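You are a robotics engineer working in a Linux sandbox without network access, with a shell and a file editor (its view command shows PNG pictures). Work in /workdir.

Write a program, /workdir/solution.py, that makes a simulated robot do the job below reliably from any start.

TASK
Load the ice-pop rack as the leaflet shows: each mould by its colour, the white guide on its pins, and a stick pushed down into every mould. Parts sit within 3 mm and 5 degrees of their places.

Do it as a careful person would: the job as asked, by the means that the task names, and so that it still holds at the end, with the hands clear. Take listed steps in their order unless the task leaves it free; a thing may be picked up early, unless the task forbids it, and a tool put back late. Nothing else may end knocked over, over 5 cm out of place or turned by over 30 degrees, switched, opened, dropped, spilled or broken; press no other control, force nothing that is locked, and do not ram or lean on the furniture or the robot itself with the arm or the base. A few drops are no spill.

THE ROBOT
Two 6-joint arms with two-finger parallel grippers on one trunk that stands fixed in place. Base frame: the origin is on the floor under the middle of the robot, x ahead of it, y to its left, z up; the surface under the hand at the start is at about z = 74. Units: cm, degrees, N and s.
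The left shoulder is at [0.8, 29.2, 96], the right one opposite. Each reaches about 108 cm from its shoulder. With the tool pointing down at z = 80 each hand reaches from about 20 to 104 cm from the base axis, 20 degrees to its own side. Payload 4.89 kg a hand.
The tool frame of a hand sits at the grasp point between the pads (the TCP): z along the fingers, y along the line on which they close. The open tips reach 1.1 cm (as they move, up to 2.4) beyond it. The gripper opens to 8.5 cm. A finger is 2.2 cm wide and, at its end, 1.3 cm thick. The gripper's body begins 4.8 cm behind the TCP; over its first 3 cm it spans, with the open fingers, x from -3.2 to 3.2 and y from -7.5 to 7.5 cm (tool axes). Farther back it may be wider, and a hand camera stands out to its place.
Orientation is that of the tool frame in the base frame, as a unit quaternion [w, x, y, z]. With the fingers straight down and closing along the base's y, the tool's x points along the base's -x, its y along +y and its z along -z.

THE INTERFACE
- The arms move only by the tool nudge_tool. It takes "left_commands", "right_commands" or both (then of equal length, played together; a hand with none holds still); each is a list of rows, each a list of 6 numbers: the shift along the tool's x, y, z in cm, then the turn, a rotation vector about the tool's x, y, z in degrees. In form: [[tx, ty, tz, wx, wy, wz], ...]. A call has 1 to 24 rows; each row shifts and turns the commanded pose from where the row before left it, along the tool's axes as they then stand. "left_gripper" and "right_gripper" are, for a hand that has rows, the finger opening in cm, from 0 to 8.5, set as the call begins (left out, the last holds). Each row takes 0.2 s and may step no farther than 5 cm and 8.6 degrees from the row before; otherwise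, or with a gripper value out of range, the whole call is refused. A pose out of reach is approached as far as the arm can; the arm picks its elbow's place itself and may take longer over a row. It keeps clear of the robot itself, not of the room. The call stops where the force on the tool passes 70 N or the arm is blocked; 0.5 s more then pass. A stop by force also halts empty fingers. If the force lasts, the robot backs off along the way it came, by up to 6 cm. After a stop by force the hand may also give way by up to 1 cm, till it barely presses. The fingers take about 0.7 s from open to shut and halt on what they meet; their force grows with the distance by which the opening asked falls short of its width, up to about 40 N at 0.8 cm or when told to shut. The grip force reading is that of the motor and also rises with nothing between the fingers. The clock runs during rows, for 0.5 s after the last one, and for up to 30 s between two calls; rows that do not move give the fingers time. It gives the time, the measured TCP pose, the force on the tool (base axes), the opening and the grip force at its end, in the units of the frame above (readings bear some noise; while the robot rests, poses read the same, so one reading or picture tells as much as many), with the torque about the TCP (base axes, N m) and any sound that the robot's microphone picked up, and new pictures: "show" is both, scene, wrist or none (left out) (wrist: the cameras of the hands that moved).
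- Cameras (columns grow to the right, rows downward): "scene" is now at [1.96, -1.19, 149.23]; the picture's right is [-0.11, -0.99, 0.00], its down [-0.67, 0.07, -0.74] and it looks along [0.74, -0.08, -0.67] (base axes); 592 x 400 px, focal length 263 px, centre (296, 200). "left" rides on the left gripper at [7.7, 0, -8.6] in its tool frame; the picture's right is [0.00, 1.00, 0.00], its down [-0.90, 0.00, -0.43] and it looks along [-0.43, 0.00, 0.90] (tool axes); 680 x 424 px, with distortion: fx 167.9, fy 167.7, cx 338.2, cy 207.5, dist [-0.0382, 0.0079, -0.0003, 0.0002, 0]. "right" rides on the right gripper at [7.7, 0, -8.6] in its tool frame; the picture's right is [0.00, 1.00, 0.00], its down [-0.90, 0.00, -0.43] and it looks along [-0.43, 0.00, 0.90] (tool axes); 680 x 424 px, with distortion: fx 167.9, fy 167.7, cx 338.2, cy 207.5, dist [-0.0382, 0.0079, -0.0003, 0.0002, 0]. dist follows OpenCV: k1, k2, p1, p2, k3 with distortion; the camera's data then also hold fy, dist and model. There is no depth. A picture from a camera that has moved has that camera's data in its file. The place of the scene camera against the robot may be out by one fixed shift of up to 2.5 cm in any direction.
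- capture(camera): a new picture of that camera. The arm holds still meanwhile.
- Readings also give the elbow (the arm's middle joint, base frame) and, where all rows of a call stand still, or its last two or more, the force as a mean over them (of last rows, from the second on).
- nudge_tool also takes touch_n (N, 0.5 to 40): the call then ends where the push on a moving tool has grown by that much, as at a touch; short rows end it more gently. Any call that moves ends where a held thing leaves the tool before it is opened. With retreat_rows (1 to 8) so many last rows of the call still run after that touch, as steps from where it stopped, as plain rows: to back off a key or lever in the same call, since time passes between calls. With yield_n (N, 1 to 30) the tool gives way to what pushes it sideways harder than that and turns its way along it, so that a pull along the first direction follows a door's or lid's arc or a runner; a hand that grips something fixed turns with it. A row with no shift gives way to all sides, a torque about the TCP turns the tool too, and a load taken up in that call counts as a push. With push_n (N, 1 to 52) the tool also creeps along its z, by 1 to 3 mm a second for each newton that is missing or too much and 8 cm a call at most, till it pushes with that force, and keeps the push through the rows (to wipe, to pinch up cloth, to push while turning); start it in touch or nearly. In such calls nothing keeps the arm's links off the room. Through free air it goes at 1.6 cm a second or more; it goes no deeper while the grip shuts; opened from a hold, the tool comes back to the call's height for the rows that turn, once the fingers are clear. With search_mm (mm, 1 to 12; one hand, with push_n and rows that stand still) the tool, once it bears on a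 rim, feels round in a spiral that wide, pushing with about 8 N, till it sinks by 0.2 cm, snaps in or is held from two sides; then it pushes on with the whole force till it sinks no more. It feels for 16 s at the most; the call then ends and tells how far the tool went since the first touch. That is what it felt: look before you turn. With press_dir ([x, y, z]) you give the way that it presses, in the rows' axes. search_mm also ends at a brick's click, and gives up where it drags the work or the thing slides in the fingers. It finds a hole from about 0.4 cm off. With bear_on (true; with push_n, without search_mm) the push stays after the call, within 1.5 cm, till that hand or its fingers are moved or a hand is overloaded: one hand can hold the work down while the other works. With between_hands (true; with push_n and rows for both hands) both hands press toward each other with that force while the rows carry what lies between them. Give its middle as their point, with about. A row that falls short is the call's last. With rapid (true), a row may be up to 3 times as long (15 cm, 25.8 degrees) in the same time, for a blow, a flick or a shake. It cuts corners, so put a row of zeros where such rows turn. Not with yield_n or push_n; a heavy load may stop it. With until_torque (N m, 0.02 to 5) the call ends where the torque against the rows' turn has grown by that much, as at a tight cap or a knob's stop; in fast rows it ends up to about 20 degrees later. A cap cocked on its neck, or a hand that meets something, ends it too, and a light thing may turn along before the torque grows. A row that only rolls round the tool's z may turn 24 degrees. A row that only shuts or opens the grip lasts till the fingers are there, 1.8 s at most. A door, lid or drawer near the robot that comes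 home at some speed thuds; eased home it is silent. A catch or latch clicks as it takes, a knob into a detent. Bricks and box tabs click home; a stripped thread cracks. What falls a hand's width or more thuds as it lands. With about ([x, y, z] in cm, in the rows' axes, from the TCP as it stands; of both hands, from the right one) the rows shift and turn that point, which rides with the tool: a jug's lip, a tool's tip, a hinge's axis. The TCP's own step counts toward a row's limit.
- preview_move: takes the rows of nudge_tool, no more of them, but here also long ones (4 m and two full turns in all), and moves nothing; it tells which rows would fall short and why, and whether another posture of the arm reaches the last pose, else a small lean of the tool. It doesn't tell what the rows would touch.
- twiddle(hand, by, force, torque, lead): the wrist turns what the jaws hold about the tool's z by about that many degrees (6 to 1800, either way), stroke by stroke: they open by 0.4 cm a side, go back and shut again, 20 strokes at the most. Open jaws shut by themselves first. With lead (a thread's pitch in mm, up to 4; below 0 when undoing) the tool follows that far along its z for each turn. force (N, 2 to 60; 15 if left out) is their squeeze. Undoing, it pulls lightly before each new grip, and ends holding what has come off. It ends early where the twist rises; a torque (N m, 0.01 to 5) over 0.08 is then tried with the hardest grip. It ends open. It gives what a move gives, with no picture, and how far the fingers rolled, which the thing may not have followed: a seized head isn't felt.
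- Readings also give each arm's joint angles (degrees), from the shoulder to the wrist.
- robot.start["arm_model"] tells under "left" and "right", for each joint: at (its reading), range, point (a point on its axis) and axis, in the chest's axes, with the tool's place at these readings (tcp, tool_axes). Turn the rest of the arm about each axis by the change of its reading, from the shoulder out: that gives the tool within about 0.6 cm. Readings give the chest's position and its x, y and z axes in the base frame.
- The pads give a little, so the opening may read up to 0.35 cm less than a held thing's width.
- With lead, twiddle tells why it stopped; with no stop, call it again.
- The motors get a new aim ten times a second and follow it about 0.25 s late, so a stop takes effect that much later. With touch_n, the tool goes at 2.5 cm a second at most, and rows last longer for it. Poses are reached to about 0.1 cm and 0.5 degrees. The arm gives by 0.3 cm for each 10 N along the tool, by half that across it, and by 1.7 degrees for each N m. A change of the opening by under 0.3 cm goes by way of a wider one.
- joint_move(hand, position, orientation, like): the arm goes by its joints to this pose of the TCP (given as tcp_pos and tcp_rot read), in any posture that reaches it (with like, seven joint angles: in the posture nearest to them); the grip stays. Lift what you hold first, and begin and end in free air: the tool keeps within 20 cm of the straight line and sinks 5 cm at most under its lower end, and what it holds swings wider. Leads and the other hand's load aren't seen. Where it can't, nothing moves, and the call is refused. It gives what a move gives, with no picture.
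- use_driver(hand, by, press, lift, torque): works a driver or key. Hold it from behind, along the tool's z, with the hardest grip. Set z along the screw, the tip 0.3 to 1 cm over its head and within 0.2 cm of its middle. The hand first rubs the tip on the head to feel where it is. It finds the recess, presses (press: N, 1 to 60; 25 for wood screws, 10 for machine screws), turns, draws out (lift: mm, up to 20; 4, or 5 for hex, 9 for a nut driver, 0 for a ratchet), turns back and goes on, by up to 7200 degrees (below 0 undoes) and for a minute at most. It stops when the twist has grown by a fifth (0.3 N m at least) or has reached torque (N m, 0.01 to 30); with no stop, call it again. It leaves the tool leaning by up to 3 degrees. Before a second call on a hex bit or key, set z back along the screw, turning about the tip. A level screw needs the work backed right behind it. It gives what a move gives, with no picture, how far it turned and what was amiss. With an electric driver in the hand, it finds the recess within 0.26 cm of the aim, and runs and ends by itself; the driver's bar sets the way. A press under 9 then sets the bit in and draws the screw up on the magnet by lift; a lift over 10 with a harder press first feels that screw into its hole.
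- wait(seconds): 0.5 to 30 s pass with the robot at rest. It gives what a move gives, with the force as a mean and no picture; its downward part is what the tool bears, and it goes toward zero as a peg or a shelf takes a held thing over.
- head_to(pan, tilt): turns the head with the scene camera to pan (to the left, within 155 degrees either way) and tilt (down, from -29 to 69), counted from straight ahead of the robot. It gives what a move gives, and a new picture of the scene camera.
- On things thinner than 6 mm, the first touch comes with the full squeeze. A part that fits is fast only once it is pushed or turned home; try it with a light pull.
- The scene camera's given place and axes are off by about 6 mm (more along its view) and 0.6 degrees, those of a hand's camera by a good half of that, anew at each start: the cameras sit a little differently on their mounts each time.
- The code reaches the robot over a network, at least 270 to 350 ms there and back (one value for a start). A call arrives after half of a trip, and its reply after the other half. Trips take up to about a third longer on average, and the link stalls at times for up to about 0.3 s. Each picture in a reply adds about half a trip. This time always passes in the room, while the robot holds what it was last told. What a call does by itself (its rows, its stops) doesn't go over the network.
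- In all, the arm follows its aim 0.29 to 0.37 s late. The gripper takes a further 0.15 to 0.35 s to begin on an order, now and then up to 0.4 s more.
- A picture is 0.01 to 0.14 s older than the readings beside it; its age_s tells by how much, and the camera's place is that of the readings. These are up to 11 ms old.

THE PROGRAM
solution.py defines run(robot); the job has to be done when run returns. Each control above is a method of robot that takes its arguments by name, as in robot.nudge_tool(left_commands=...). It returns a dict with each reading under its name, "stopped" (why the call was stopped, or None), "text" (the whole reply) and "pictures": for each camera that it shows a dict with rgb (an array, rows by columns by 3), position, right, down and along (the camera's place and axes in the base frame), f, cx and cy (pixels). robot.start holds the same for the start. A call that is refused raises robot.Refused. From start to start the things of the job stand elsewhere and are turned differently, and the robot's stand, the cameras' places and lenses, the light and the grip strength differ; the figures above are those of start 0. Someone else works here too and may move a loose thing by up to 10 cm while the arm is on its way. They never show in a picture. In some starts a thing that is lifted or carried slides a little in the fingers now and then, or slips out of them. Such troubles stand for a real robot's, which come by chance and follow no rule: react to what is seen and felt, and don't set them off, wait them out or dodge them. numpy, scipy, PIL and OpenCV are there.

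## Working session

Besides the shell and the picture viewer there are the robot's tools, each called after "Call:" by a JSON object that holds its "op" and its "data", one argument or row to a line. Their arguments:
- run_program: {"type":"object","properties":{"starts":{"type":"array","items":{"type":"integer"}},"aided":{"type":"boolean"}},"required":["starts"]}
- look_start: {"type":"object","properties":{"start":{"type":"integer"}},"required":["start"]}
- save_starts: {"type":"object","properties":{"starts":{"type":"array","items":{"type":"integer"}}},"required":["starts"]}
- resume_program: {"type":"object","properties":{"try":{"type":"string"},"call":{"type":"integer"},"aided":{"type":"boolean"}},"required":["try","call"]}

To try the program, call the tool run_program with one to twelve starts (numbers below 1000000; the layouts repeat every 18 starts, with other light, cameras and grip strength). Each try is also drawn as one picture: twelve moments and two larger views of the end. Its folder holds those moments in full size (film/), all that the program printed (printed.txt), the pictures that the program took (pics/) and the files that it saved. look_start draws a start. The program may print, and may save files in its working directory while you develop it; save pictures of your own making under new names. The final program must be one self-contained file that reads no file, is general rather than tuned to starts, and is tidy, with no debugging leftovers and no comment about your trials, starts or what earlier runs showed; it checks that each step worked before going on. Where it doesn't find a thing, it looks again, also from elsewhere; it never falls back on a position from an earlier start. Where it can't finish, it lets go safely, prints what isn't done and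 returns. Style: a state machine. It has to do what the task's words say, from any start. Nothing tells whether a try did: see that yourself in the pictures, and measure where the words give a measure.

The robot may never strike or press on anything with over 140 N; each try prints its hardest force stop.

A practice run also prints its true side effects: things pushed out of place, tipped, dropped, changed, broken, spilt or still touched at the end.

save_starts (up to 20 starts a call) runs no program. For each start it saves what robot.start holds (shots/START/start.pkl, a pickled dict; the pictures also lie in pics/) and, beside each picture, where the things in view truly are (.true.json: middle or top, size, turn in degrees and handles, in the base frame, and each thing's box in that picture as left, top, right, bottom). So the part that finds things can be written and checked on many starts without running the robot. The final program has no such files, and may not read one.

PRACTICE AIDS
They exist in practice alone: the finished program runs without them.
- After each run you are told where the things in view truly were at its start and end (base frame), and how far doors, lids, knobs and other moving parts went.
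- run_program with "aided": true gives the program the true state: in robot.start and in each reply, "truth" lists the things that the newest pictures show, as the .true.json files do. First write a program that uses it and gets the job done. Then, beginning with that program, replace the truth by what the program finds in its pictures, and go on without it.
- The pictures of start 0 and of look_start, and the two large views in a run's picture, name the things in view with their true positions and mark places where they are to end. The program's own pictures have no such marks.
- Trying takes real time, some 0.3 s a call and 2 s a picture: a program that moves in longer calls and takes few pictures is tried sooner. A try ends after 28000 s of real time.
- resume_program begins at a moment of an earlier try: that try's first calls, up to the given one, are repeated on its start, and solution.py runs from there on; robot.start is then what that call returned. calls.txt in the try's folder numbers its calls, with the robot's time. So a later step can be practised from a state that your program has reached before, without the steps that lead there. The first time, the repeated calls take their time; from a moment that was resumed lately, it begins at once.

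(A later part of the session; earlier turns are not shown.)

Call:
{"op": "run_program", "data": {
  "starts": [36,37,39,41,42,44,45,47,48,49,51,52],
  "aided": true
}}

```text
start 36: the program ran to its end; ended at 494 s after 146 calls; force stops 0; side effects: pop hibiscus was dropped, not set down; pop pineapple was dropped, not set down; pop pineapple was dropped, not set down; pop lime was dropped, not set down; pop mamey was dropped, not set down; pop mamey was dropped, not set down; picture: runs/017_start36/film.png
truly, at the start (base frame, cm): ice-pop rack middle [76.9, -21.3, 79.9], turned -88.0 degrees; mamey mould middle [94.5, 9.3, 78.7], turned 17.0 degrees; mamey mould middle [73.7, 8.4, 79.2], turned -90.0 degrees; lime mould middle [99.6, -2.2, 78.7], turned 76.0 degrees; lime mould middle [70.3, 24.2, 78.7], turned -65.0 degrees; hibiscus mould middle [81.7, 8.4, 79.2], turned -90.0 degrees; hibiscus mould middle [73.6, -2.0, 79.2], turned -90.0 degrees; pineapple mould middle [88.1, 15.1, 78.7], turned -105.0 degrees; pineapple mould middle [73.6, 3.2, 79.2], turned -90.0 degrees; slotted stick guide middle [94.7, -20.0, 75.7], turned -90.0 degrees; ice-pop stick middle [75.4, -42.0, 80.4], turned -87.0 degrees; ice-pop stick middle [80.4, -41.9, 80.4], turned -87.0 degrees; ice-pop stick middle [75.6, -45.6, 80.4], turned -87.0 degrees; ice-pop stick middle [80.6, -45.5, 80.4], turned -87.0 degrees; ice-pop stick middle [75.8, -49.2, 80.4], turned -87.0 degrees; ice-pop stick middle [80.8, -49.1, 80.4], turned -87.0 degrees
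truly, at the end (base frame, cm): ice-pop rack middle [76.9, -21.3, 79.9], turned -88.0 degrees; mamey mould middle [79.8, -12.9, 79.7], turned 92.0 degrees; mamey mould middle [73.9, 11.4, 78.3], turned -103.0 degrees; lime mould middle [103.3, -3.1, 75.1], turned -68.0 degrees; lime mould middle [82.4, 6.1, 79.5], turned -92.0 degrees; hibiscus mould middle [81.7, 8.8, 79.3], turned -89.0 degrees; hibiscus mould middle [72.3, 1.6, 78.3], turned -56.0 degrees; pineapple mould middle [82.7, 23.3, 75.1], turned -91.0 degrees; pineapple mould middle [76.0, -6.4, 78.7], turned -87.0 degrees; slotted stick guide middle [91.1, -20.9, 76.1], turned -88.0 degrees; ice-pop stick middle [75.4, -42.0, 80.4], turned -87.0 degrees; ice-pop stick middle [80.4, -41.9, 80.4], turned -87.0 degrees; ice-pop stick middle [75.6, -45.6, 80.4], turned -87.0 degrees; ice-pop stick middle [80.6, -45.5, 80.4], turned -87.0 degrees; ice-pop stick middle [75.8, -49.2, 80.4], turned -87.0 degrees; ice-pop stick middle [80.8, -49.1, 80.4], turned -87.0 degrees
The hibiscus mould wasn't gripped.

start 37: the program ran to its end; ended at 490 s after 144 calls; force stops 0; side effects: pop mamey was dropped, not set down; pop pineapple was dropped, not set down; pop lime was dropped, not set down; pop pineapple was dropped, not set down; picture: runs/017_start37/film.png
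truly, at the start (base frame, cm): ice-pop rack middle [75.8, -21.6, 79.9], turned -84.0 degrees; mamey mould middle [84.2, 2.9, 79.2], turned -90.0 degrees; mamey mould middle [69.2, 6.7, 78.7], turned -4.0 degrees; lime mould middle [84.2, -2.3, 79.2], turned -90.0 degrees; lime mould middle [74.5, 19.7, 78.7], turned -36.0 degrees; hibiscus mould middle [84.2, 8.1, 79.2], turned -90.0 degrees; hibiscus mould middle [76.2, -2.3, 79.2], turned -90.0 degrees; pineapple mould middle [84.2, 13.3, 79.2], turned -90.0 degrees; pineapple mould middle [68.3, 0.8, 78.7], turned -90.0 degrees; slotted stick guide middle [97.8, -26.0, 75.7], turned -78.0 degrees; ice-pop stick middle [75.2, -45.8, 80.4], turned -93.0 degrees; ice-pop stick middle [80.1, -46.2, 80.4], turned -93.0 degrees; ice-pop stick middle [75.0, -49.4, 80.4], turned -93.0 degrees; ice-pop stick middle [80.0, -49.8, 80.4], turned -93.0 degrees; ice-pop stick middle [74.8, -53.0, 80.4], turned -93.0 degrees; ice-pop stick middle [79.8, -53.4, 80.4], turned -93.0 degrees
truly, at the end (base frame, cm): ice-pop rack middle [75.8, -21.6, 79.9], turned -84.0 degrees; mamey mould middle [84.1, 4.7, 80.7], turned -90.0 degrees; mamey mould middle [66.6, -3.5, 75.1], turned 2.0 degrees; lime mould middle [87.0, -11.4, 75.1], turned -172.0 degrees; lime mould middle [77.3, -4.4, 83.3], turned -89.0 degrees; hibiscus mould middle [84.2, 8.4, 79.3], turned -90.0 degrees; hibiscus mould middle [76.2, -1.8, 79.3], turned -90.0 degrees; pineapple mould middle [80.1, -29.4, 79.4], turned -85.0 degrees; pineapple mould middle [68.5, 4.2, 75.1], turned -91.0 degrees; slotted stick guide middle [92.4, -23.5, 77.0], turned -91.0 degrees; ice-pop stick middle [75.2, -45.8, 80.4], turned -93.0 degrees; ice-pop stick middle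 [80.1, -46.2, 80.4], turned -93.0 degrees; ice-pop stick middle [75.0, -49.4, 80.4], turned -93.0 degrees; ice-pop stick middle [80.0, -49.8, 80.4], turned -93.0 degrees; ice-pop stick middle [74.8, -53.0, 80.4], turned -93.0 degrees; ice-pop stick middle [79.8, -53.4, 80.4], turned -93.0 degrees
The hibiscus mould wasn't gripped.
The hibiscus mould wasn't gripped.

start 39: the program ran to its end; ended at 913 s after 316 calls; force stops 0; side effects: pop stick on the floor; picture: runs/017_start39/film.png
truly, at the start (base frame, cm): ice-pop rack middle [82.9, -12.9, 79.9], turned -98.0 degrees; mamey mould middle [89.2, 12.9, 79.2], turned -90.0 degrees; mamey mould middle [71.7, 16.4, 78.7], turned -41.0 degrees; lime mould middle [89.2, 7.7, 79.2], turned -90.0 degrees; lime mould middle [80.8, 33.0, 78.7], turned 170.0 degrees; hibiscus mould middle [89.2, 18.1, 79.2], turned -90.0 degrees; hibiscus mould middle [72.5, 6.5, 78.7], turned -106.0 degrees; pineapple mould middle [89.2, 23.3, 79.2], turned -90.0 degrees; pineapple mould middle [81.2, 12.9, 79.2], turned -90.0 degrees; slotted stick guide middle [102.7, -2.2, 75.7], turned -93.0 degrees; ice-pop stick middle [79.5, -34.5, 80.4], turned -101.0 degrees; ice-pop stick middle [84.4, -35.6, 80.4], turned -101.0 degrees; ice-pop stick middle [78.8, -38.0, 80.4], turned -101.0 degrees; ice-pop stick middle [83.7, -39.2, 80.4], turned -101.0 degrees; ice-pop stick middle [78.1, -41.5, 80.4], turned -101.0 degrees; ice-pop stick middle [83.0, -42.7, 80.4], turned -101.0 degrees
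truly, at the end (base frame, cm): ice-pop rack middle [82.9, -12.9, 79.9], turned -98.0 degrees; mamey mould middle [80.8, -4.3, 79.4], turned -99.0 degrees; lime mould middle [79.9, -9.6, 79.4], turned -98.0 degrees; hibiscus mould middle [79.2, -15.1, 79.4], turned -98.0 degrees; pineapple mould middle [78.4, -20.6, 79.4], turned -98.0 degrees; slotted stick guide middle [82.9, -12.9, 85.9], turned -98.0 degrees; ice-pop stick middle [80.8, -26.1, 74.8], turned -98.0 degrees; ice-pop stick middle [75.3, -29.7, 77.3], turned 84.0 degrees; ice-pop stick middle [78.2, -12.7, 84.9], turned 8.0 degrees; ice-pop stick middle [83.1, -27.9, 74.6], turned 118.0 degrees; ice-pop stick middle [82.4, -27.8, 74.9], turned 125.0 degrees; ice-pop stick middle [48.6, -18.0, 0.5], turned 93.0 degrees; ice-pop stick middle [78.0, -31.8, 75.1], turned -60.0 degrees; ice-pop stick middle [83.0, -38.1, 78.3], turned 5.0 degrees
The rack is loaded.

start 41: the program ran to its end; ended at 497 s after 170 calls; force stops 0; side effects: none; picture: runs/017_start41/film.png
truly, at the start (base frame, cm): ice-pop rack middle [70.8, -12.0, 79.9], turned -94.0 degrees; mamey mould middle [80.0, 11.6, 79.2], turned -96.0 degrees; mamey mould middle [72.6, 17.6, 79.2], turned -96.0 degrees; lime mould middle [79.5, 6.5, 79.2], turned -96.0 degrees; lime mould middle [73.3, 27.8, 78.7], turned 170.0 degrees; hibiscus mould middle [80.5, 16.8, 79.2], turned -96.0 degrees; hibiscus mould middle [71.5, 7.3, 79.2], turned -96.0 degrees; pineapple mould middle [88.8, 22.5, 78.7], turned -96.0 degrees; pineapple mould middle [64.5, 11.2, 78.7], turned -38.0 degrees; slotted stick guide middle [89.1, -12.1, 75.7], turned -89.0 degrees; ice-pop stick middle [77.9, -29.4, 80.4], turned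 -91.0 degrees; ice-pop stick middle [82.9, -29.7, 80.4], turned -91.0 degrees; ice-pop stick middle [77.8, -32.9, 80.4], turned -91.0 degrees; ice-pop stick middle [82.8, -33.3, 80.4], turned -91.0 degrees; ice-pop stick middle [77.8, -36.5, 80.4], turned -91.0 degrees; ice-pop stick middle [82.7, -36.9, 80.4], turned -91.0 degrees
truly, at the end (base frame, cm): ice-pop rack middle [70.8, -12.0, 79.9], turned -94.0 degrees; mamey mould middle [68.1, -3.5, 79.4], turned -94.0 degrees; mamey mould middle [74.8, -4.0, 79.4], turned -94.0 degrees; lime mould middle [74.4, -9.4, 79.4], turned -93.0 degrees; lime mould middle [74.1, 34.9, 76.4], turned 175.0 degrees; hibiscus mould middle [67.3, -14.6, 79.5], turned -94.0 degrees; hibiscus mould middle [74.1, -14.9, 79.4], turned -94.0 degrees; pineapple mould middle [67.0, -20.0, 79.4], turned -94.0 degrees; pineapple mould middle [73.8, -20.5, 79.4], turned -94.0 degrees; slotted stick guide middle [95.0, -15.5, 75.7], turned -89.0 degrees; ice-pop stick middle [77.9, -29.4, 80.4], turned -91.0 degrees; ice-pop stick middle [82.9, -29.7, 80.4], turned -91.0 degrees; ice-pop stick middle [77.8, -32.9, 80.4], turned -91.0 degrees; ice-pop stick middle [82.8, -33.3, 80.4], turned -91.0 degrees; ice-pop stick middle [77.8, -36.5, 80.4], turned -91.0 degrees; ice-pop stick middle [82.7, -36.9, 80.4], turned -91.0 degrees
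The lime mould left the fingers.
The guide wasn't gripped.

start 42: the program ran to its end; ended at 849 s after 293 calls; force stops 0; side effects: none; picture: runs/017_start42/film.png
truly, at the start (base frame, cm): ice-pop rack middle [71.0, -17.5, 79.9], turned -83.0 degrees; mamey mould middle [79.2, 7.9, 79.2], turned -90.0 degrees; mamey mould middle [63.6, 16.2, 78.7], turned -169.0 degrees; lime mould middle [79.2, 2.7, 79.2], turned -90.0 degrees; lime mould middle [77.3, 25.6, 78.7], turned 103.0 degrees; hibiscus mould middle [79.2, 13.1, 79.2], turned -90.0 degrees; hibiscus mould middle [71.2, 2.7, 79.2], turned -90.0 degrees; pineapple mould middle [79.2, 18.3, 79.2], turned -90.0 degrees; pineapple mould middle [62.4, 5.8, 78.7], turned -57.0 degrees; slotted stick guide middle [93.1, -14.3, 75.7], turned -88.0 degrees; ice-pop stick middle [77.0, -38.5, 80.4], turned -80.0 degrees; ice-pop stick middle [82.0, -37.9, 80.4], turned -80.0 degrees; ice-pop stick middle [77.6, -42.1, 80.4], turned -80.0 degrees; ice-pop stick middle [82.6, -41.4, 80.4], turned -80.0 degrees; ice-pop stick middle [78.3, -45.6, 80.4], turned -80.0 degrees; ice-pop stick middle [83.2, -44.9, 80.4], turned -80.0 degrees
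truly, at the end (base frame, cm): ice-pop rack middle [71.0, -17.5, 79.9], turned -83.0 degrees; mamey mould middle [73.5, -9.0, 79.4], turned -83.0 degrees; mamey mould middle [66.8, -9.7, 79.4], turned 97.0 degrees; lime mould middle [74.1, -14.5, 79.4], turned -83.0 degrees; lime mould middle [67.4, -15.2, 79.4], turned 97.0 degrees; hibiscus mould middle [68.1, -20.7, 79.4], turned -83.0 degrees; hibiscus mould middle [74.7, -19.9, 79.4], turned -83.0 degrees; pineapple mould middle [68.6, -26.1, 79.4], turned -83.0 degrees; pineapple mould middle [75.4, -25.4, 79.4], turned -84.0 degrees; slotted stick guide middle [71.1, -17.5, 85.9], turned -83.0 degrees; ice-pop stick middle [66.9, -37.1, 74.1], turned -62.0 degrees; ice-pop stick middle [78.7, -34.7, 77.4], turned -80.0 degrees; ice-pop stick middle [74.3, -37.8, 74.1], turned 13.0 degrees; ice-pop stick middle [67.8, -31.7, 74.5], turned -83.0 degrees; ice-pop stick middle [69.8, -34.7, 74.5], turned 120.0 degrees; ice-pop stick middle [70.9, -34.2, 74.3], turned -60.0 degrees
The rack is loaded.

start 44: the program ran to its end; ended at 473 s after 145 calls; force stops 0; side effects: none; picture: runs/017_start44/film.png
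truly, at the start (base frame, cm): ice-pop rack middle [71.7, -20.8, 79.9], turned -90.0 degrees; mamey mould middle [79.2, 2.9, 79.2], turned -90.0 degrees; mamey mould middle [71.2, 8.1, 79.2], turned -90.0 degrees; lime mould middle [90.7, -4.5, 78.7], turned -138.0 degrees; lime mould middle [63.3, 15.1, 78.7], turned -7.0 degrees; hibiscus mould middle [79.2, 8.1, 79.2], turned -90.0 degrees; hibiscus mould middle [71.2, -2.3, 79.2], turned -90.0 degrees; pineapple mould middle [79.6, 24.4, 78.7], turned -126.0 degrees; pineapple mould middle [71.2, 2.9, 79.2], turned -90.0 degrees; slotted stick guide middle [90.0, -22.0, 75.7], turned -90.0 degrees; ice-pop stick middle [73.5, -39.8, 80.4], turned -80.0 degrees; ice-pop stick middle [78.5, -39.2, 80.4], turned -80.0 degrees; ice-pop stick middle [74.1, -43.4, 80.4], turned -80.0 degrees; ice-pop stick middle [79.1, -42.7, 80.4], turned -80.0 degrees; ice-pop stick middle [74.8, -46.9, 80.4], turned -80.0 degrees; ice-pop stick middle [79.7, -46.2, 80.4], turned -80.0 degrees
truly, at the end (base frame, cm): ice-pop rack middle [71.7, -20.8, 79.9], turned -90.0 degrees; mamey mould middle [75.5, -17.8, 81.1], turned -94.0 degrees; mamey mould middle [100.9, -5.8, 75.1], turned 0.0 degrees; lime mould middle [88.5, -9.4, 75.7], turned 76.0 degrees; lime mould middle [72.6, -10.0, 84.9], turned 111.0 degrees; hibiscus mould middle [83.9, -17.9, 75.7], turned -72.0 degrees; hibiscus mould middle [71.2, -2.3, 79.2], turned -90.0 degrees; pineapple mould middle [70.0, 30.3, 75.4], turned -98.0 degrees; pineapple mould middle [71.9, 0.6, 81.9], turned -92.0 degrees; slotted stick guide middle [89.7, -22.0, 75.7], turned -89.0 degrees; ice-pop stick middle [73.5, -39.8, 80.4], turned -80.0 degrees; ice-pop stick middle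 [78.5, -39.2, 80.4], turned -80.0 degrees; ice-pop stick middle [74.1, -43.4, 80.4], turned -80.0 degrees; ice-pop stick middle [79.1, -42.7, 80.4], turned -80.0 degrees; ice-pop stick middle [74.8, -46.9, 80.4], turned -80.0 degrees; ice-pop stick middle [79.7, -46.2, 80.4], turned -80.0 degrees
The hibiscus mould wasn't gripped.
The guide wasn't gripped.

start 45: the program ran to its end; ended at 465 s after 143 calls; force stops 0; side effects: pop lime is still touched; pop mamey was dropped, not set down; pop pineapple was dropped, not set down; pop mamey was dropped, not set down; pop lime was dropped, not set down; pop lime was dropped, not set down; picture: runs/017_start45/film.png
truly, at the start (base frame, cm): ice-pop rack middle [65.6, -18.6, 79.9], turned -92.0 degrees; mamey mould middle [91.2, 9.1, 78.7], turned -143.0 degrees; mamey mould middle [66.2, 13.1, 79.2], turned -90.0 degrees; lime mould middle [84.2, 6.9, 78.7], turned -38.0 degrees; lime mould middle [57.9, 20.4, 78.7], turned -14.0 degrees; hibiscus mould middle [74.2, 13.1, 79.2], turned -90.0 degrees; hibiscus mould middle [66.2, 2.7, 79.2], turned -90.0 degrees; pineapple mould middle [63.5, 31.1, 78.7], turned 100.0 degrees; pineapple mould middle [66.2, 7.9, 79.2], turned -90.0 degrees; slotted stick guide middle [83.4, -15.0, 75.7], turned -92.0 degrees; ice-pop stick middle [73.7, -37.6, 80.4], turned -87.0 degrees; ice-pop stick middle [78.7, -37.6, 80.4], turned -87.0 degrees; ice-pop stick middle [73.9, -41.2, 80.4], turned -87.0 degrees; ice-pop stick middle [78.9, -41.2, 80.4], turned -87.0 degrees; ice-pop stick middle [74.1, -44.8, 80.4], turned -87.0 degrees; ice-pop stick middle [79.1, -44.8, 80.4], turned -87.0 degrees
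truly, at the end (base frame, cm): ice-pop rack middle [65.6, -18.6, 79.9], turned -92.0 degrees; mamey mould middle [68.7, -4.2, 76.4], turned -93.0 degrees; mamey mould middle [69.6, -1.1, 78.7], turned 86.0 degrees; lime mould middle [83.2, 5.5, 78.7], turned -27.0 degrees; lime mould middle [9.7, 14.1, 6.6], turned 56.0 degrees; hibiscus mould middle [74.6, 7.2, 78.3], turned -110.0 degrees; hibiscus mould middle [80.2, -16.6, 79.3], turned -88.0 degrees; pineapple mould middle [90.9, -24.5, 75.6], turned 172.0 degrees; pineapple mould middle [66.8, -22.0, 81.1], turned -107.0 degrees; slotted stick guide middle [83.4, -15.0, 75.7], turned -92.0 degrees; ice-pop stick middle [73.7, -37.6, 80.4], turned -87.0 degrees; ice-pop stick middle [78.7, -37.6, 80.4], turned -87.0 degrees; ice-pop stick middle [73.9, -41.2, 80.4], turned -87.0 degrees; ice-pop stick middle [78.9, -41.2, 80.4], turned -87.0 degrees; ice-pop stick middle [74.1, -44.8, 80.4], turned -87.0 degrees; ice-pop stick middle [79.1, -44.8, 80.4], turned -87.0 degrees
The hibiscus mould left the fingers.
The guide wasn't gripped.

start 47: the program ran to its end; ended at 516 s after 179 calls; force stops 0; side effects: none; picture: runs/017_start47/film.png
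truly, at the start (base frame, cm): ice-pop rack middle [77.4, -28.8, 79.9], turned -90.0 degrees; mamey mould middle [85.6, -3.3, 79.2], turned -92.0 degrees; mamey mould middle [69.1, -1.1, 78.7], turned 113.0 degrees; lime mould middle [85.4, -8.5, 79.2], turned -92.0 degrees; lime mould middle [69.9, 14.3, 78.7], turned 140.0 degrees; hibiscus mould middle [85.8, 1.9, 79.2], turned -92.0 degrees; hibiscus mould middle [68.7, -8.3, 78.7], turned 139.0 degrees; pineapple mould middle [79.3, 14.7, 78.7], turned -109.0 degrees; pineapple mould middle [77.6, -3.0, 79.2], turned -92.0 degrees; slotted stick guide middle [94.4, -26.2, 75.7], turned -90.0 degrees; ice-pop stick middle [91.6, -44.3, 80.4], turned -99.0 degrees; ice-pop stick middle [96.5, -45.3, 80.4], turned -99.0 degrees; ice-pop stick middle [91.0, -47.8, 80.4], turned -99.0 degrees; ice-pop stick middle [95.9, -48.9, 80.4], turned -99.0 degrees; ice-pop stick middle [90.4, -51.4, 80.4], turned -99.0 degrees; ice-pop stick middle [95.3, -52.4, 80.4], turned -99.0 degrees
truly, at the end (base frame, cm): ice-pop rack middle [77.4, -28.8, 79.9], turned -90.0 degrees; mamey mould middle [74.2, -20.5, 79.4], turned -90.0 degrees; mamey mould middle [80.9, -20.6, 79.4], turned 90.0 degrees; lime mould middle [74.0, -26.1, 79.4], turned -90.0 degrees; lime mould middle [80.8, -26.1, 79.4], turned 90.0 degrees; hibiscus mould middle [74.1, -31.7, 79.4], turned -90.0 degrees; hibiscus mould middle [80.8, -31.5, 79.4], turned 90.0 degrees; pineapple mould middle [74.1, -37.2, 79.5], turned -90.0 degrees; pineapple mould middle [80.8, -37.2, 79.4], turned -90.0 degrees; slotted stick guide middle [97.1, -27.5, 75.7], turned -90.0 degrees; ice-pop stick middle [91.6, -44.3, 80.4], turned -99.0 degrees; ice-pop stick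 middle [96.5, -45.3, 80.4], turned -99.0 degrees; ice-pop stick middle [91.0, -47.8, 80.4], turned -99.0 degrees; ice-pop stick middle [95.9, -48.9, 80.4], turned -99.0 degrees; ice-pop stick middle [90.4, -51.4, 80.4], turned -99.0 degrees; ice-pop stick middle [95.3, -52.4, 80.4], turned -99.0 degrees
The guide wasn't gripped.

start 48: the program ran to its end; ended at 852 s after 295 calls; force stops 0; side effects: none; picture: runs/017_start48/film.png
truly, at the start (base frame, cm): ice-pop rack middle [67.5, -26.2, 79.9], turned -89.0 degrees; mamey mould middle [74.2, -2.1, 79.2], turned -90.0 degrees; mamey mould middle [57.1, 1.7, 78.7], turned 19.0 degrees; lime mould middle [74.2, -7.3, 79.2], turned -90.0 degrees; lime mould middle [57.6, 9.6, 78.7], turned 123.0 degrees; hibiscus mould middle [74.2, 3.1, 79.2], turned -90.0 degrees; hibiscus mould middle [57.6, -7.4, 78.7], turned -70.0 degrees; pineapple mould middle [80.0, 16.2, 78.7], turned 17.0 degrees; pineapple mould middle [66.2, -2.1, 79.2], turned -90.0 degrees; slotted stick guide middle [85.0, -27.0, 75.7], turned -90.0 degrees; ice-pop stick middle [61.3, -48.0, 80.4], turned -100.0 degrees; ice-pop stick middle [66.2, -49.2, 80.4], turned -100.0 degrees; ice-pop stick middle [60.7, -51.6, 80.4], turned -100.0 degrees; ice-pop stick middle [65.6, -52.7, 80.4], turned -100.0 degrees; ice-pop stick middle [60.0, -55.1, 80.4], turned -100.0 degrees; ice-pop stick middle [64.9, -56.3, 80.4], turned -100.0 degrees
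truly, at the end (base frame, cm): ice-pop rack middle [67.5, -26.2, 79.9], turned -89.0 degrees; mamey mould middle [63.8, -17.9, 79.4], turned -88.0 degrees; mamey mould middle [70.8, -17.9, 79.4], turned -89.0 degrees; lime mould middle [63.9, -23.5, 79.4], turned -89.0 degrees; lime mould middle [70.8, -23.3, 79.4], turned 91.0 degrees; hibiscus mould middle [64.0, -29.1, 79.4], turned -89.0 degrees; hibiscus mould middle [70.9, -28.9, 79.4], turned -88.0 degrees; pineapple mould middle [64.2, -34.5, 79.4], turned 92.0 degrees; pineapple mould middle [71.1, -34.4, 79.5], turned -89.0 degrees; slotted stick guide middle [67.4, -26.1, 85.9], turned -89.0 degrees; ice-pop stick middle [62.2, -42.2, 79.2], turned -86.0 degrees; ice-pop stick middle [66.4, -48.8, 80.4], turned -100.0 degrees; ice-pop stick middle [65.1, -42.2, 76.7], turned -100.0 degrees; ice-pop stick middle [65.6, -52.3, 80.4], turned -100.0 degrees; ice-pop stick middle [64.8, -44.6, 77.0], turned 80.0 degrees; ice-pop stick middle [65.4, -53.2, 83.6], turned -100.0 degrees
The stick wasn't gripped.
The stick wasn't gripped.
The rack is loaded.

start 49: the program ran to its end; ended at 881 s after 298 calls; force stops 0; side effects: pop stick on the floor; picture: runs/017_start49/film.png
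truly, at the start (base frame, cm): ice-pop rack middle [66.3, -21.1, 79.9], turned -96.0 degrees; mamey mould middle [76.1, 2.6, 79.2], turned -91.0 degrees; mamey mould middle [68.2, 8.0, 79.2], turned -91.0 degrees; lime mould middle [76.0, -2.6, 79.2], turned -91.0 degrees; lime mould middle [63.5, 24.8, 78.7], turned -117.0 degrees; hibiscus mould middle [76.2, 7.8, 79.2], turned -91.0 degrees; hibiscus mould middle [57.8, -2.6, 78.7], turned -80.0 degrees; pineapple mould middle [84.1, 19.7, 78.7], turned 94.0 degrees; pineapple mould middle [68.1, 2.8, 79.2], turned -91.0 degrees; slotted stick guide middle [86.8, -26.5, 75.7], turned -95.0 degrees; ice-pop stick middle [62.9, -45.4, 80.4], turned -73.0 degrees; ice-pop stick middle [67.8, -44.2, 80.4], turned -73.0 degrees; ice-pop stick middle [64.0, -48.9, 80.4], turned -73.0 degrees; ice-pop stick middle [68.8, -47.6, 80.4], turned -73.0 degrees; ice-pop stick middle [65.0, -52.3, 80.4], turned -73.0 degrees; ice-pop stick middle [69.9, -51.1, 80.4], turned -73.0 degrees
truly, at the end (base frame, cm): ice-pop rack middle [66.3, -21.1, 79.9], turned -96.0 degrees; mamey mould middle [63.8, -12.5, 79.4], turned -96.0 degrees; mamey mould middle [70.5, -13.3, 79.4], turned -96.0 degrees; lime mould middle [70.0, -18.6, 79.4], turned -95.0 degrees; lime mould middle [63.2, -18.0, 79.4], turned -95.0 degrees; hibiscus mould middle [62.6, -23.5, 79.4], turned -96.0 degrees; hibiscus mould middle [69.5, -24.1, 79.4], turned -95.0 degrees; pineapple mould middle [62.1, -29.0, 79.4], turned 84.0 degrees; pineapple mould middle [68.9, -29.7, 79.4], turned -96.0 degrees; slotted stick guide middle [66.3, -21.1, 85.9], turned -96.0 degrees; ice-pop stick middle [73.6, -44.6, 74.1], turned 173.0 degrees; ice-pop stick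 middle [64.2, -38.7, 79.3], turned 84.0 degrees; ice-pop stick middle [65.4, -27.2, 84.9], turned -28.0 degrees; ice-pop stick middle [69.3, -39.6, 79.3], turned -96.0 degrees; ice-pop stick middle [0.3, -49.9, 0.1], turned 6.0 degrees; ice-pop stick middle [66.2, -37.5, 76.6], turned 107.0 degrees
The rack is loaded.

start 51: the program ran to its end; ended at 414 s after 128 calls; force stops 0; side effects: pop pineapple was dropped, not set down; pop pineapple was dropped, not set down; pop mamey was dropped, not set down; pop lid was dropped, not set down; picture: runs/017_start51/film.png
truly, at the start (base frame, cm): ice-pop rack middle [73.0, -13.6, 79.9], turned -93.0 degrees; mamey mould middle [83.6, 10.4, 79.2], turned -97.0 degrees; mamey mould middle [62.8, 19.2, 78.7], turned 167.0 degrees; lime mould middle [83.0, 5.3, 79.2], turned -97.0 degrees; lime mould middle [68.1, 33.1, 78.7], turned -43.0 degrees; hibiscus mould middle [84.3, 15.6, 79.2], turned -97.0 degrees; hibiscus mould middle [75.1, 6.2, 79.2], turned -97.0 degrees; pineapple mould middle [76.5, 34.7, 78.7], turned -124.0 degrees; pineapple mould middle [66.7, 8.8, 78.7], turned -29.0 degrees; slotted stick guide middle [91.4, -15.4, 75.7], turned 84.0 degrees; ice-pop stick middle [63.9, -35.5, 80.4], turned -82.0 degrees; ice-pop stick middle [68.9, -35.0, 80.4], turned -82.0 degrees; ice-pop stick middle [64.4, -39.1, 80.4], turned -82.0 degrees; ice-pop stick middle [69.4, -38.6, 80.4], turned -82.0 degrees; ice-pop stick middle [64.9, -42.6, 80.4], turned -82.0 degrees; ice-pop stick middle [69.9, -42.1, 80.4], turned -82.0 degrees
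truly, at the end (base frame, cm): ice-pop rack middle [73.0, -13.6, 79.9], turned -93.0 degrees; mamey mould middle [83.0, 9.2, 81.9], turned -97.0 degrees; mamey mould middle [77.7, 1.7, 76.4], turned 82.0 degrees; lime mould middle [83.0, 5.3, 79.2], turned -97.0 degrees; lime mould middle [75.5, 26.8, 75.1], turned -4.0 degrees; hibiscus mould middle [84.3, 15.6, 79.2], turned -97.0 degrees; hibiscus mould middle [68.8, 7.8, 75.1], turned -94.0 degrees; pineapple mould middle [66.6, 32.5, 75.1], turned -70.0 degrees; pineapple mould middle [74.9, -38.9, 75.1], turned -94.0 degrees; slotted stick guide middle [89.0, -15.1, 75.7], turned 84.0 degrees; ice-pop stick middle [63.9, -35.5, 80.4], turned -82.0 degrees; ice-pop stick middle [68.9, -35.0, 80.4], turned -82.0 degrees; ice-pop stick middle [64.4, -39.1, 80.4], turned -82.0 degrees; ice-pop stick middle [69.4, -38.6, 80.4], turned -82.0 degrees; ice-pop stick middle [64.9, -42.6, 80.4], turned -82.0 degrees; ice-pop stick middle [69.9, -42.1, 80.4], turned -82.0 degrees
The lime mould wasn't gripped.
The hibiscus mould wasn't gripped.

start 52: the program ran to its end; ended at 874 s after 310 calls; force stops 0; side effects: none; picture: runs/017_start52/film.png
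truly, at the start (base frame, cm): ice-pop rack middle [76.5, -12.2, 79.9], turned -88.0 degrees; mamey mould middle [84.9, 12.4, 79.2], turned -90.0 degrees; mamey mould middle [77.0, 17.6, 79.2], turned -90.0 degrees; lime mould middle [84.9, 7.2, 79.2], turned -90.0 degrees; lime mould middle [80.1, 31.4, 78.7], turned -139.0 degrees; hibiscus mould middle [85.0, 17.6, 79.2], turned -90.0 degrees; hibiscus mould middle [68.3, 8.2, 78.7], turned -161.0 degrees; pineapple mould middle [94.8, 20.5, 78.7], turned -12.0 degrees; pineapple mould middle [69.0, 15.0, 78.7], turned 89.0 degrees; slotted stick guide middle [95.0, -12.0, 75.7], turned -90.0 degrees; ice-pop stick middle [79.7, -29.4, 80.4], turned -89.0 degrees; ice-pop stick middle [84.7, -29.6, 80.4], turned -89.0 degrees; ice-pop stick middle [79.8, -33.0, 80.4], turned -89.0 degrees; ice-pop stick middle [84.8, -33.2, 80.4], turned -89.0 degrees; ice-pop stick middle [79.9, -36.6, 80.4], turned -89.0 degrees; ice-pop stick middle [84.9, -36.8, 80.4], turned -89.0 degrees
truly, at the end (base frame, cm): ice-pop rack middle [76.5, -12.2, 79.9], turned -88.0 degrees; mamey mould middle [72.8, -4.1, 79.4], turned -88.0 degrees; mamey mould middle [79.6, -3.8, 79.4], turned -88.0 degrees; lime mould middle [79.8, -9.4, 79.4], turned -88.0 degrees; lime mould middle [72.9, -9.5, 79.4], turned 92.0 degrees; hibiscus mould middle [73.3, -15.1, 79.4], turned -88.0 degrees; hibiscus mould middle [80.0, -14.8, 79.4], turned -88.0 degrees; pineapple mould middle [73.3, -20.6, 79.4], turned -88.0 degrees; pineapple mould middle [80.3, -20.4, 79.4], turned -88.0 degrees; slotted stick guide middle [76.4, -12.2, 85.9], turned -88.0 degrees; ice-pop stick middle [78.8, -26.8, 82.9], turned -89.0 degrees; ice-pop stick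 middle [73.0, -14.2, 85.1], turned 14.0 degrees; ice-pop stick middle [72.2, -14.3, 84.9], turned 19.0 degrees; ice-pop stick middle [80.1, -23.8, 76.6], turned 91.0 degrees; ice-pop stick middle [74.7, -12.8, 85.2], turned 177.0 degrees; ice-pop stick middle [75.5, -14.7, 84.9], turned 28.0 degrees
The rack is loaded.
```

```bash
cd /workdir && ls && wc -l src/*.py && cat build.sh
```

```text
build.sh
dev
dev.py
ev.py
explore1.py
jumps.py
lay.py
load.py
lt.py
pics
rl.py
runs
sh.py
shots
slides.py
solution.py
src
start0
t1.py
t10.py
t11.py
t12.py
t13.py
t14.py
t15.py
t16.py
t17.py
t18.py
t19.py
t2.py
t20.py
t21.py
t22.py
t23.py
t24.py
t25.py
t26.py
t27.py
t3.py
t30.py
t4.py
t5.py
t6.py
t7.py
t8.py
t9.py
tplan.py
tplan2.py
up.py
xlib.py
  194 src/10_geometry.py
   94 src/20_arm.py
   91 src/30_view.py
  274 src/32_edges.py
   43 src/34_table.py
   26 src/35_sticks.py
  196 src/36_world.py
  329 src/40_plan.py
   87 src/50_rig.py
   50 src/52_body.py
  296 src/60_job.py
 1680 total
#!/bin/bash
# build.sh [dev files...]: solution.py = src/*.py (+ dev files)
cd /workdir; cat src/*.py "$@" > solution.py; python3 -c "import ast;ast.parse(open('solution.py').read())" && wc -l solution.py
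```

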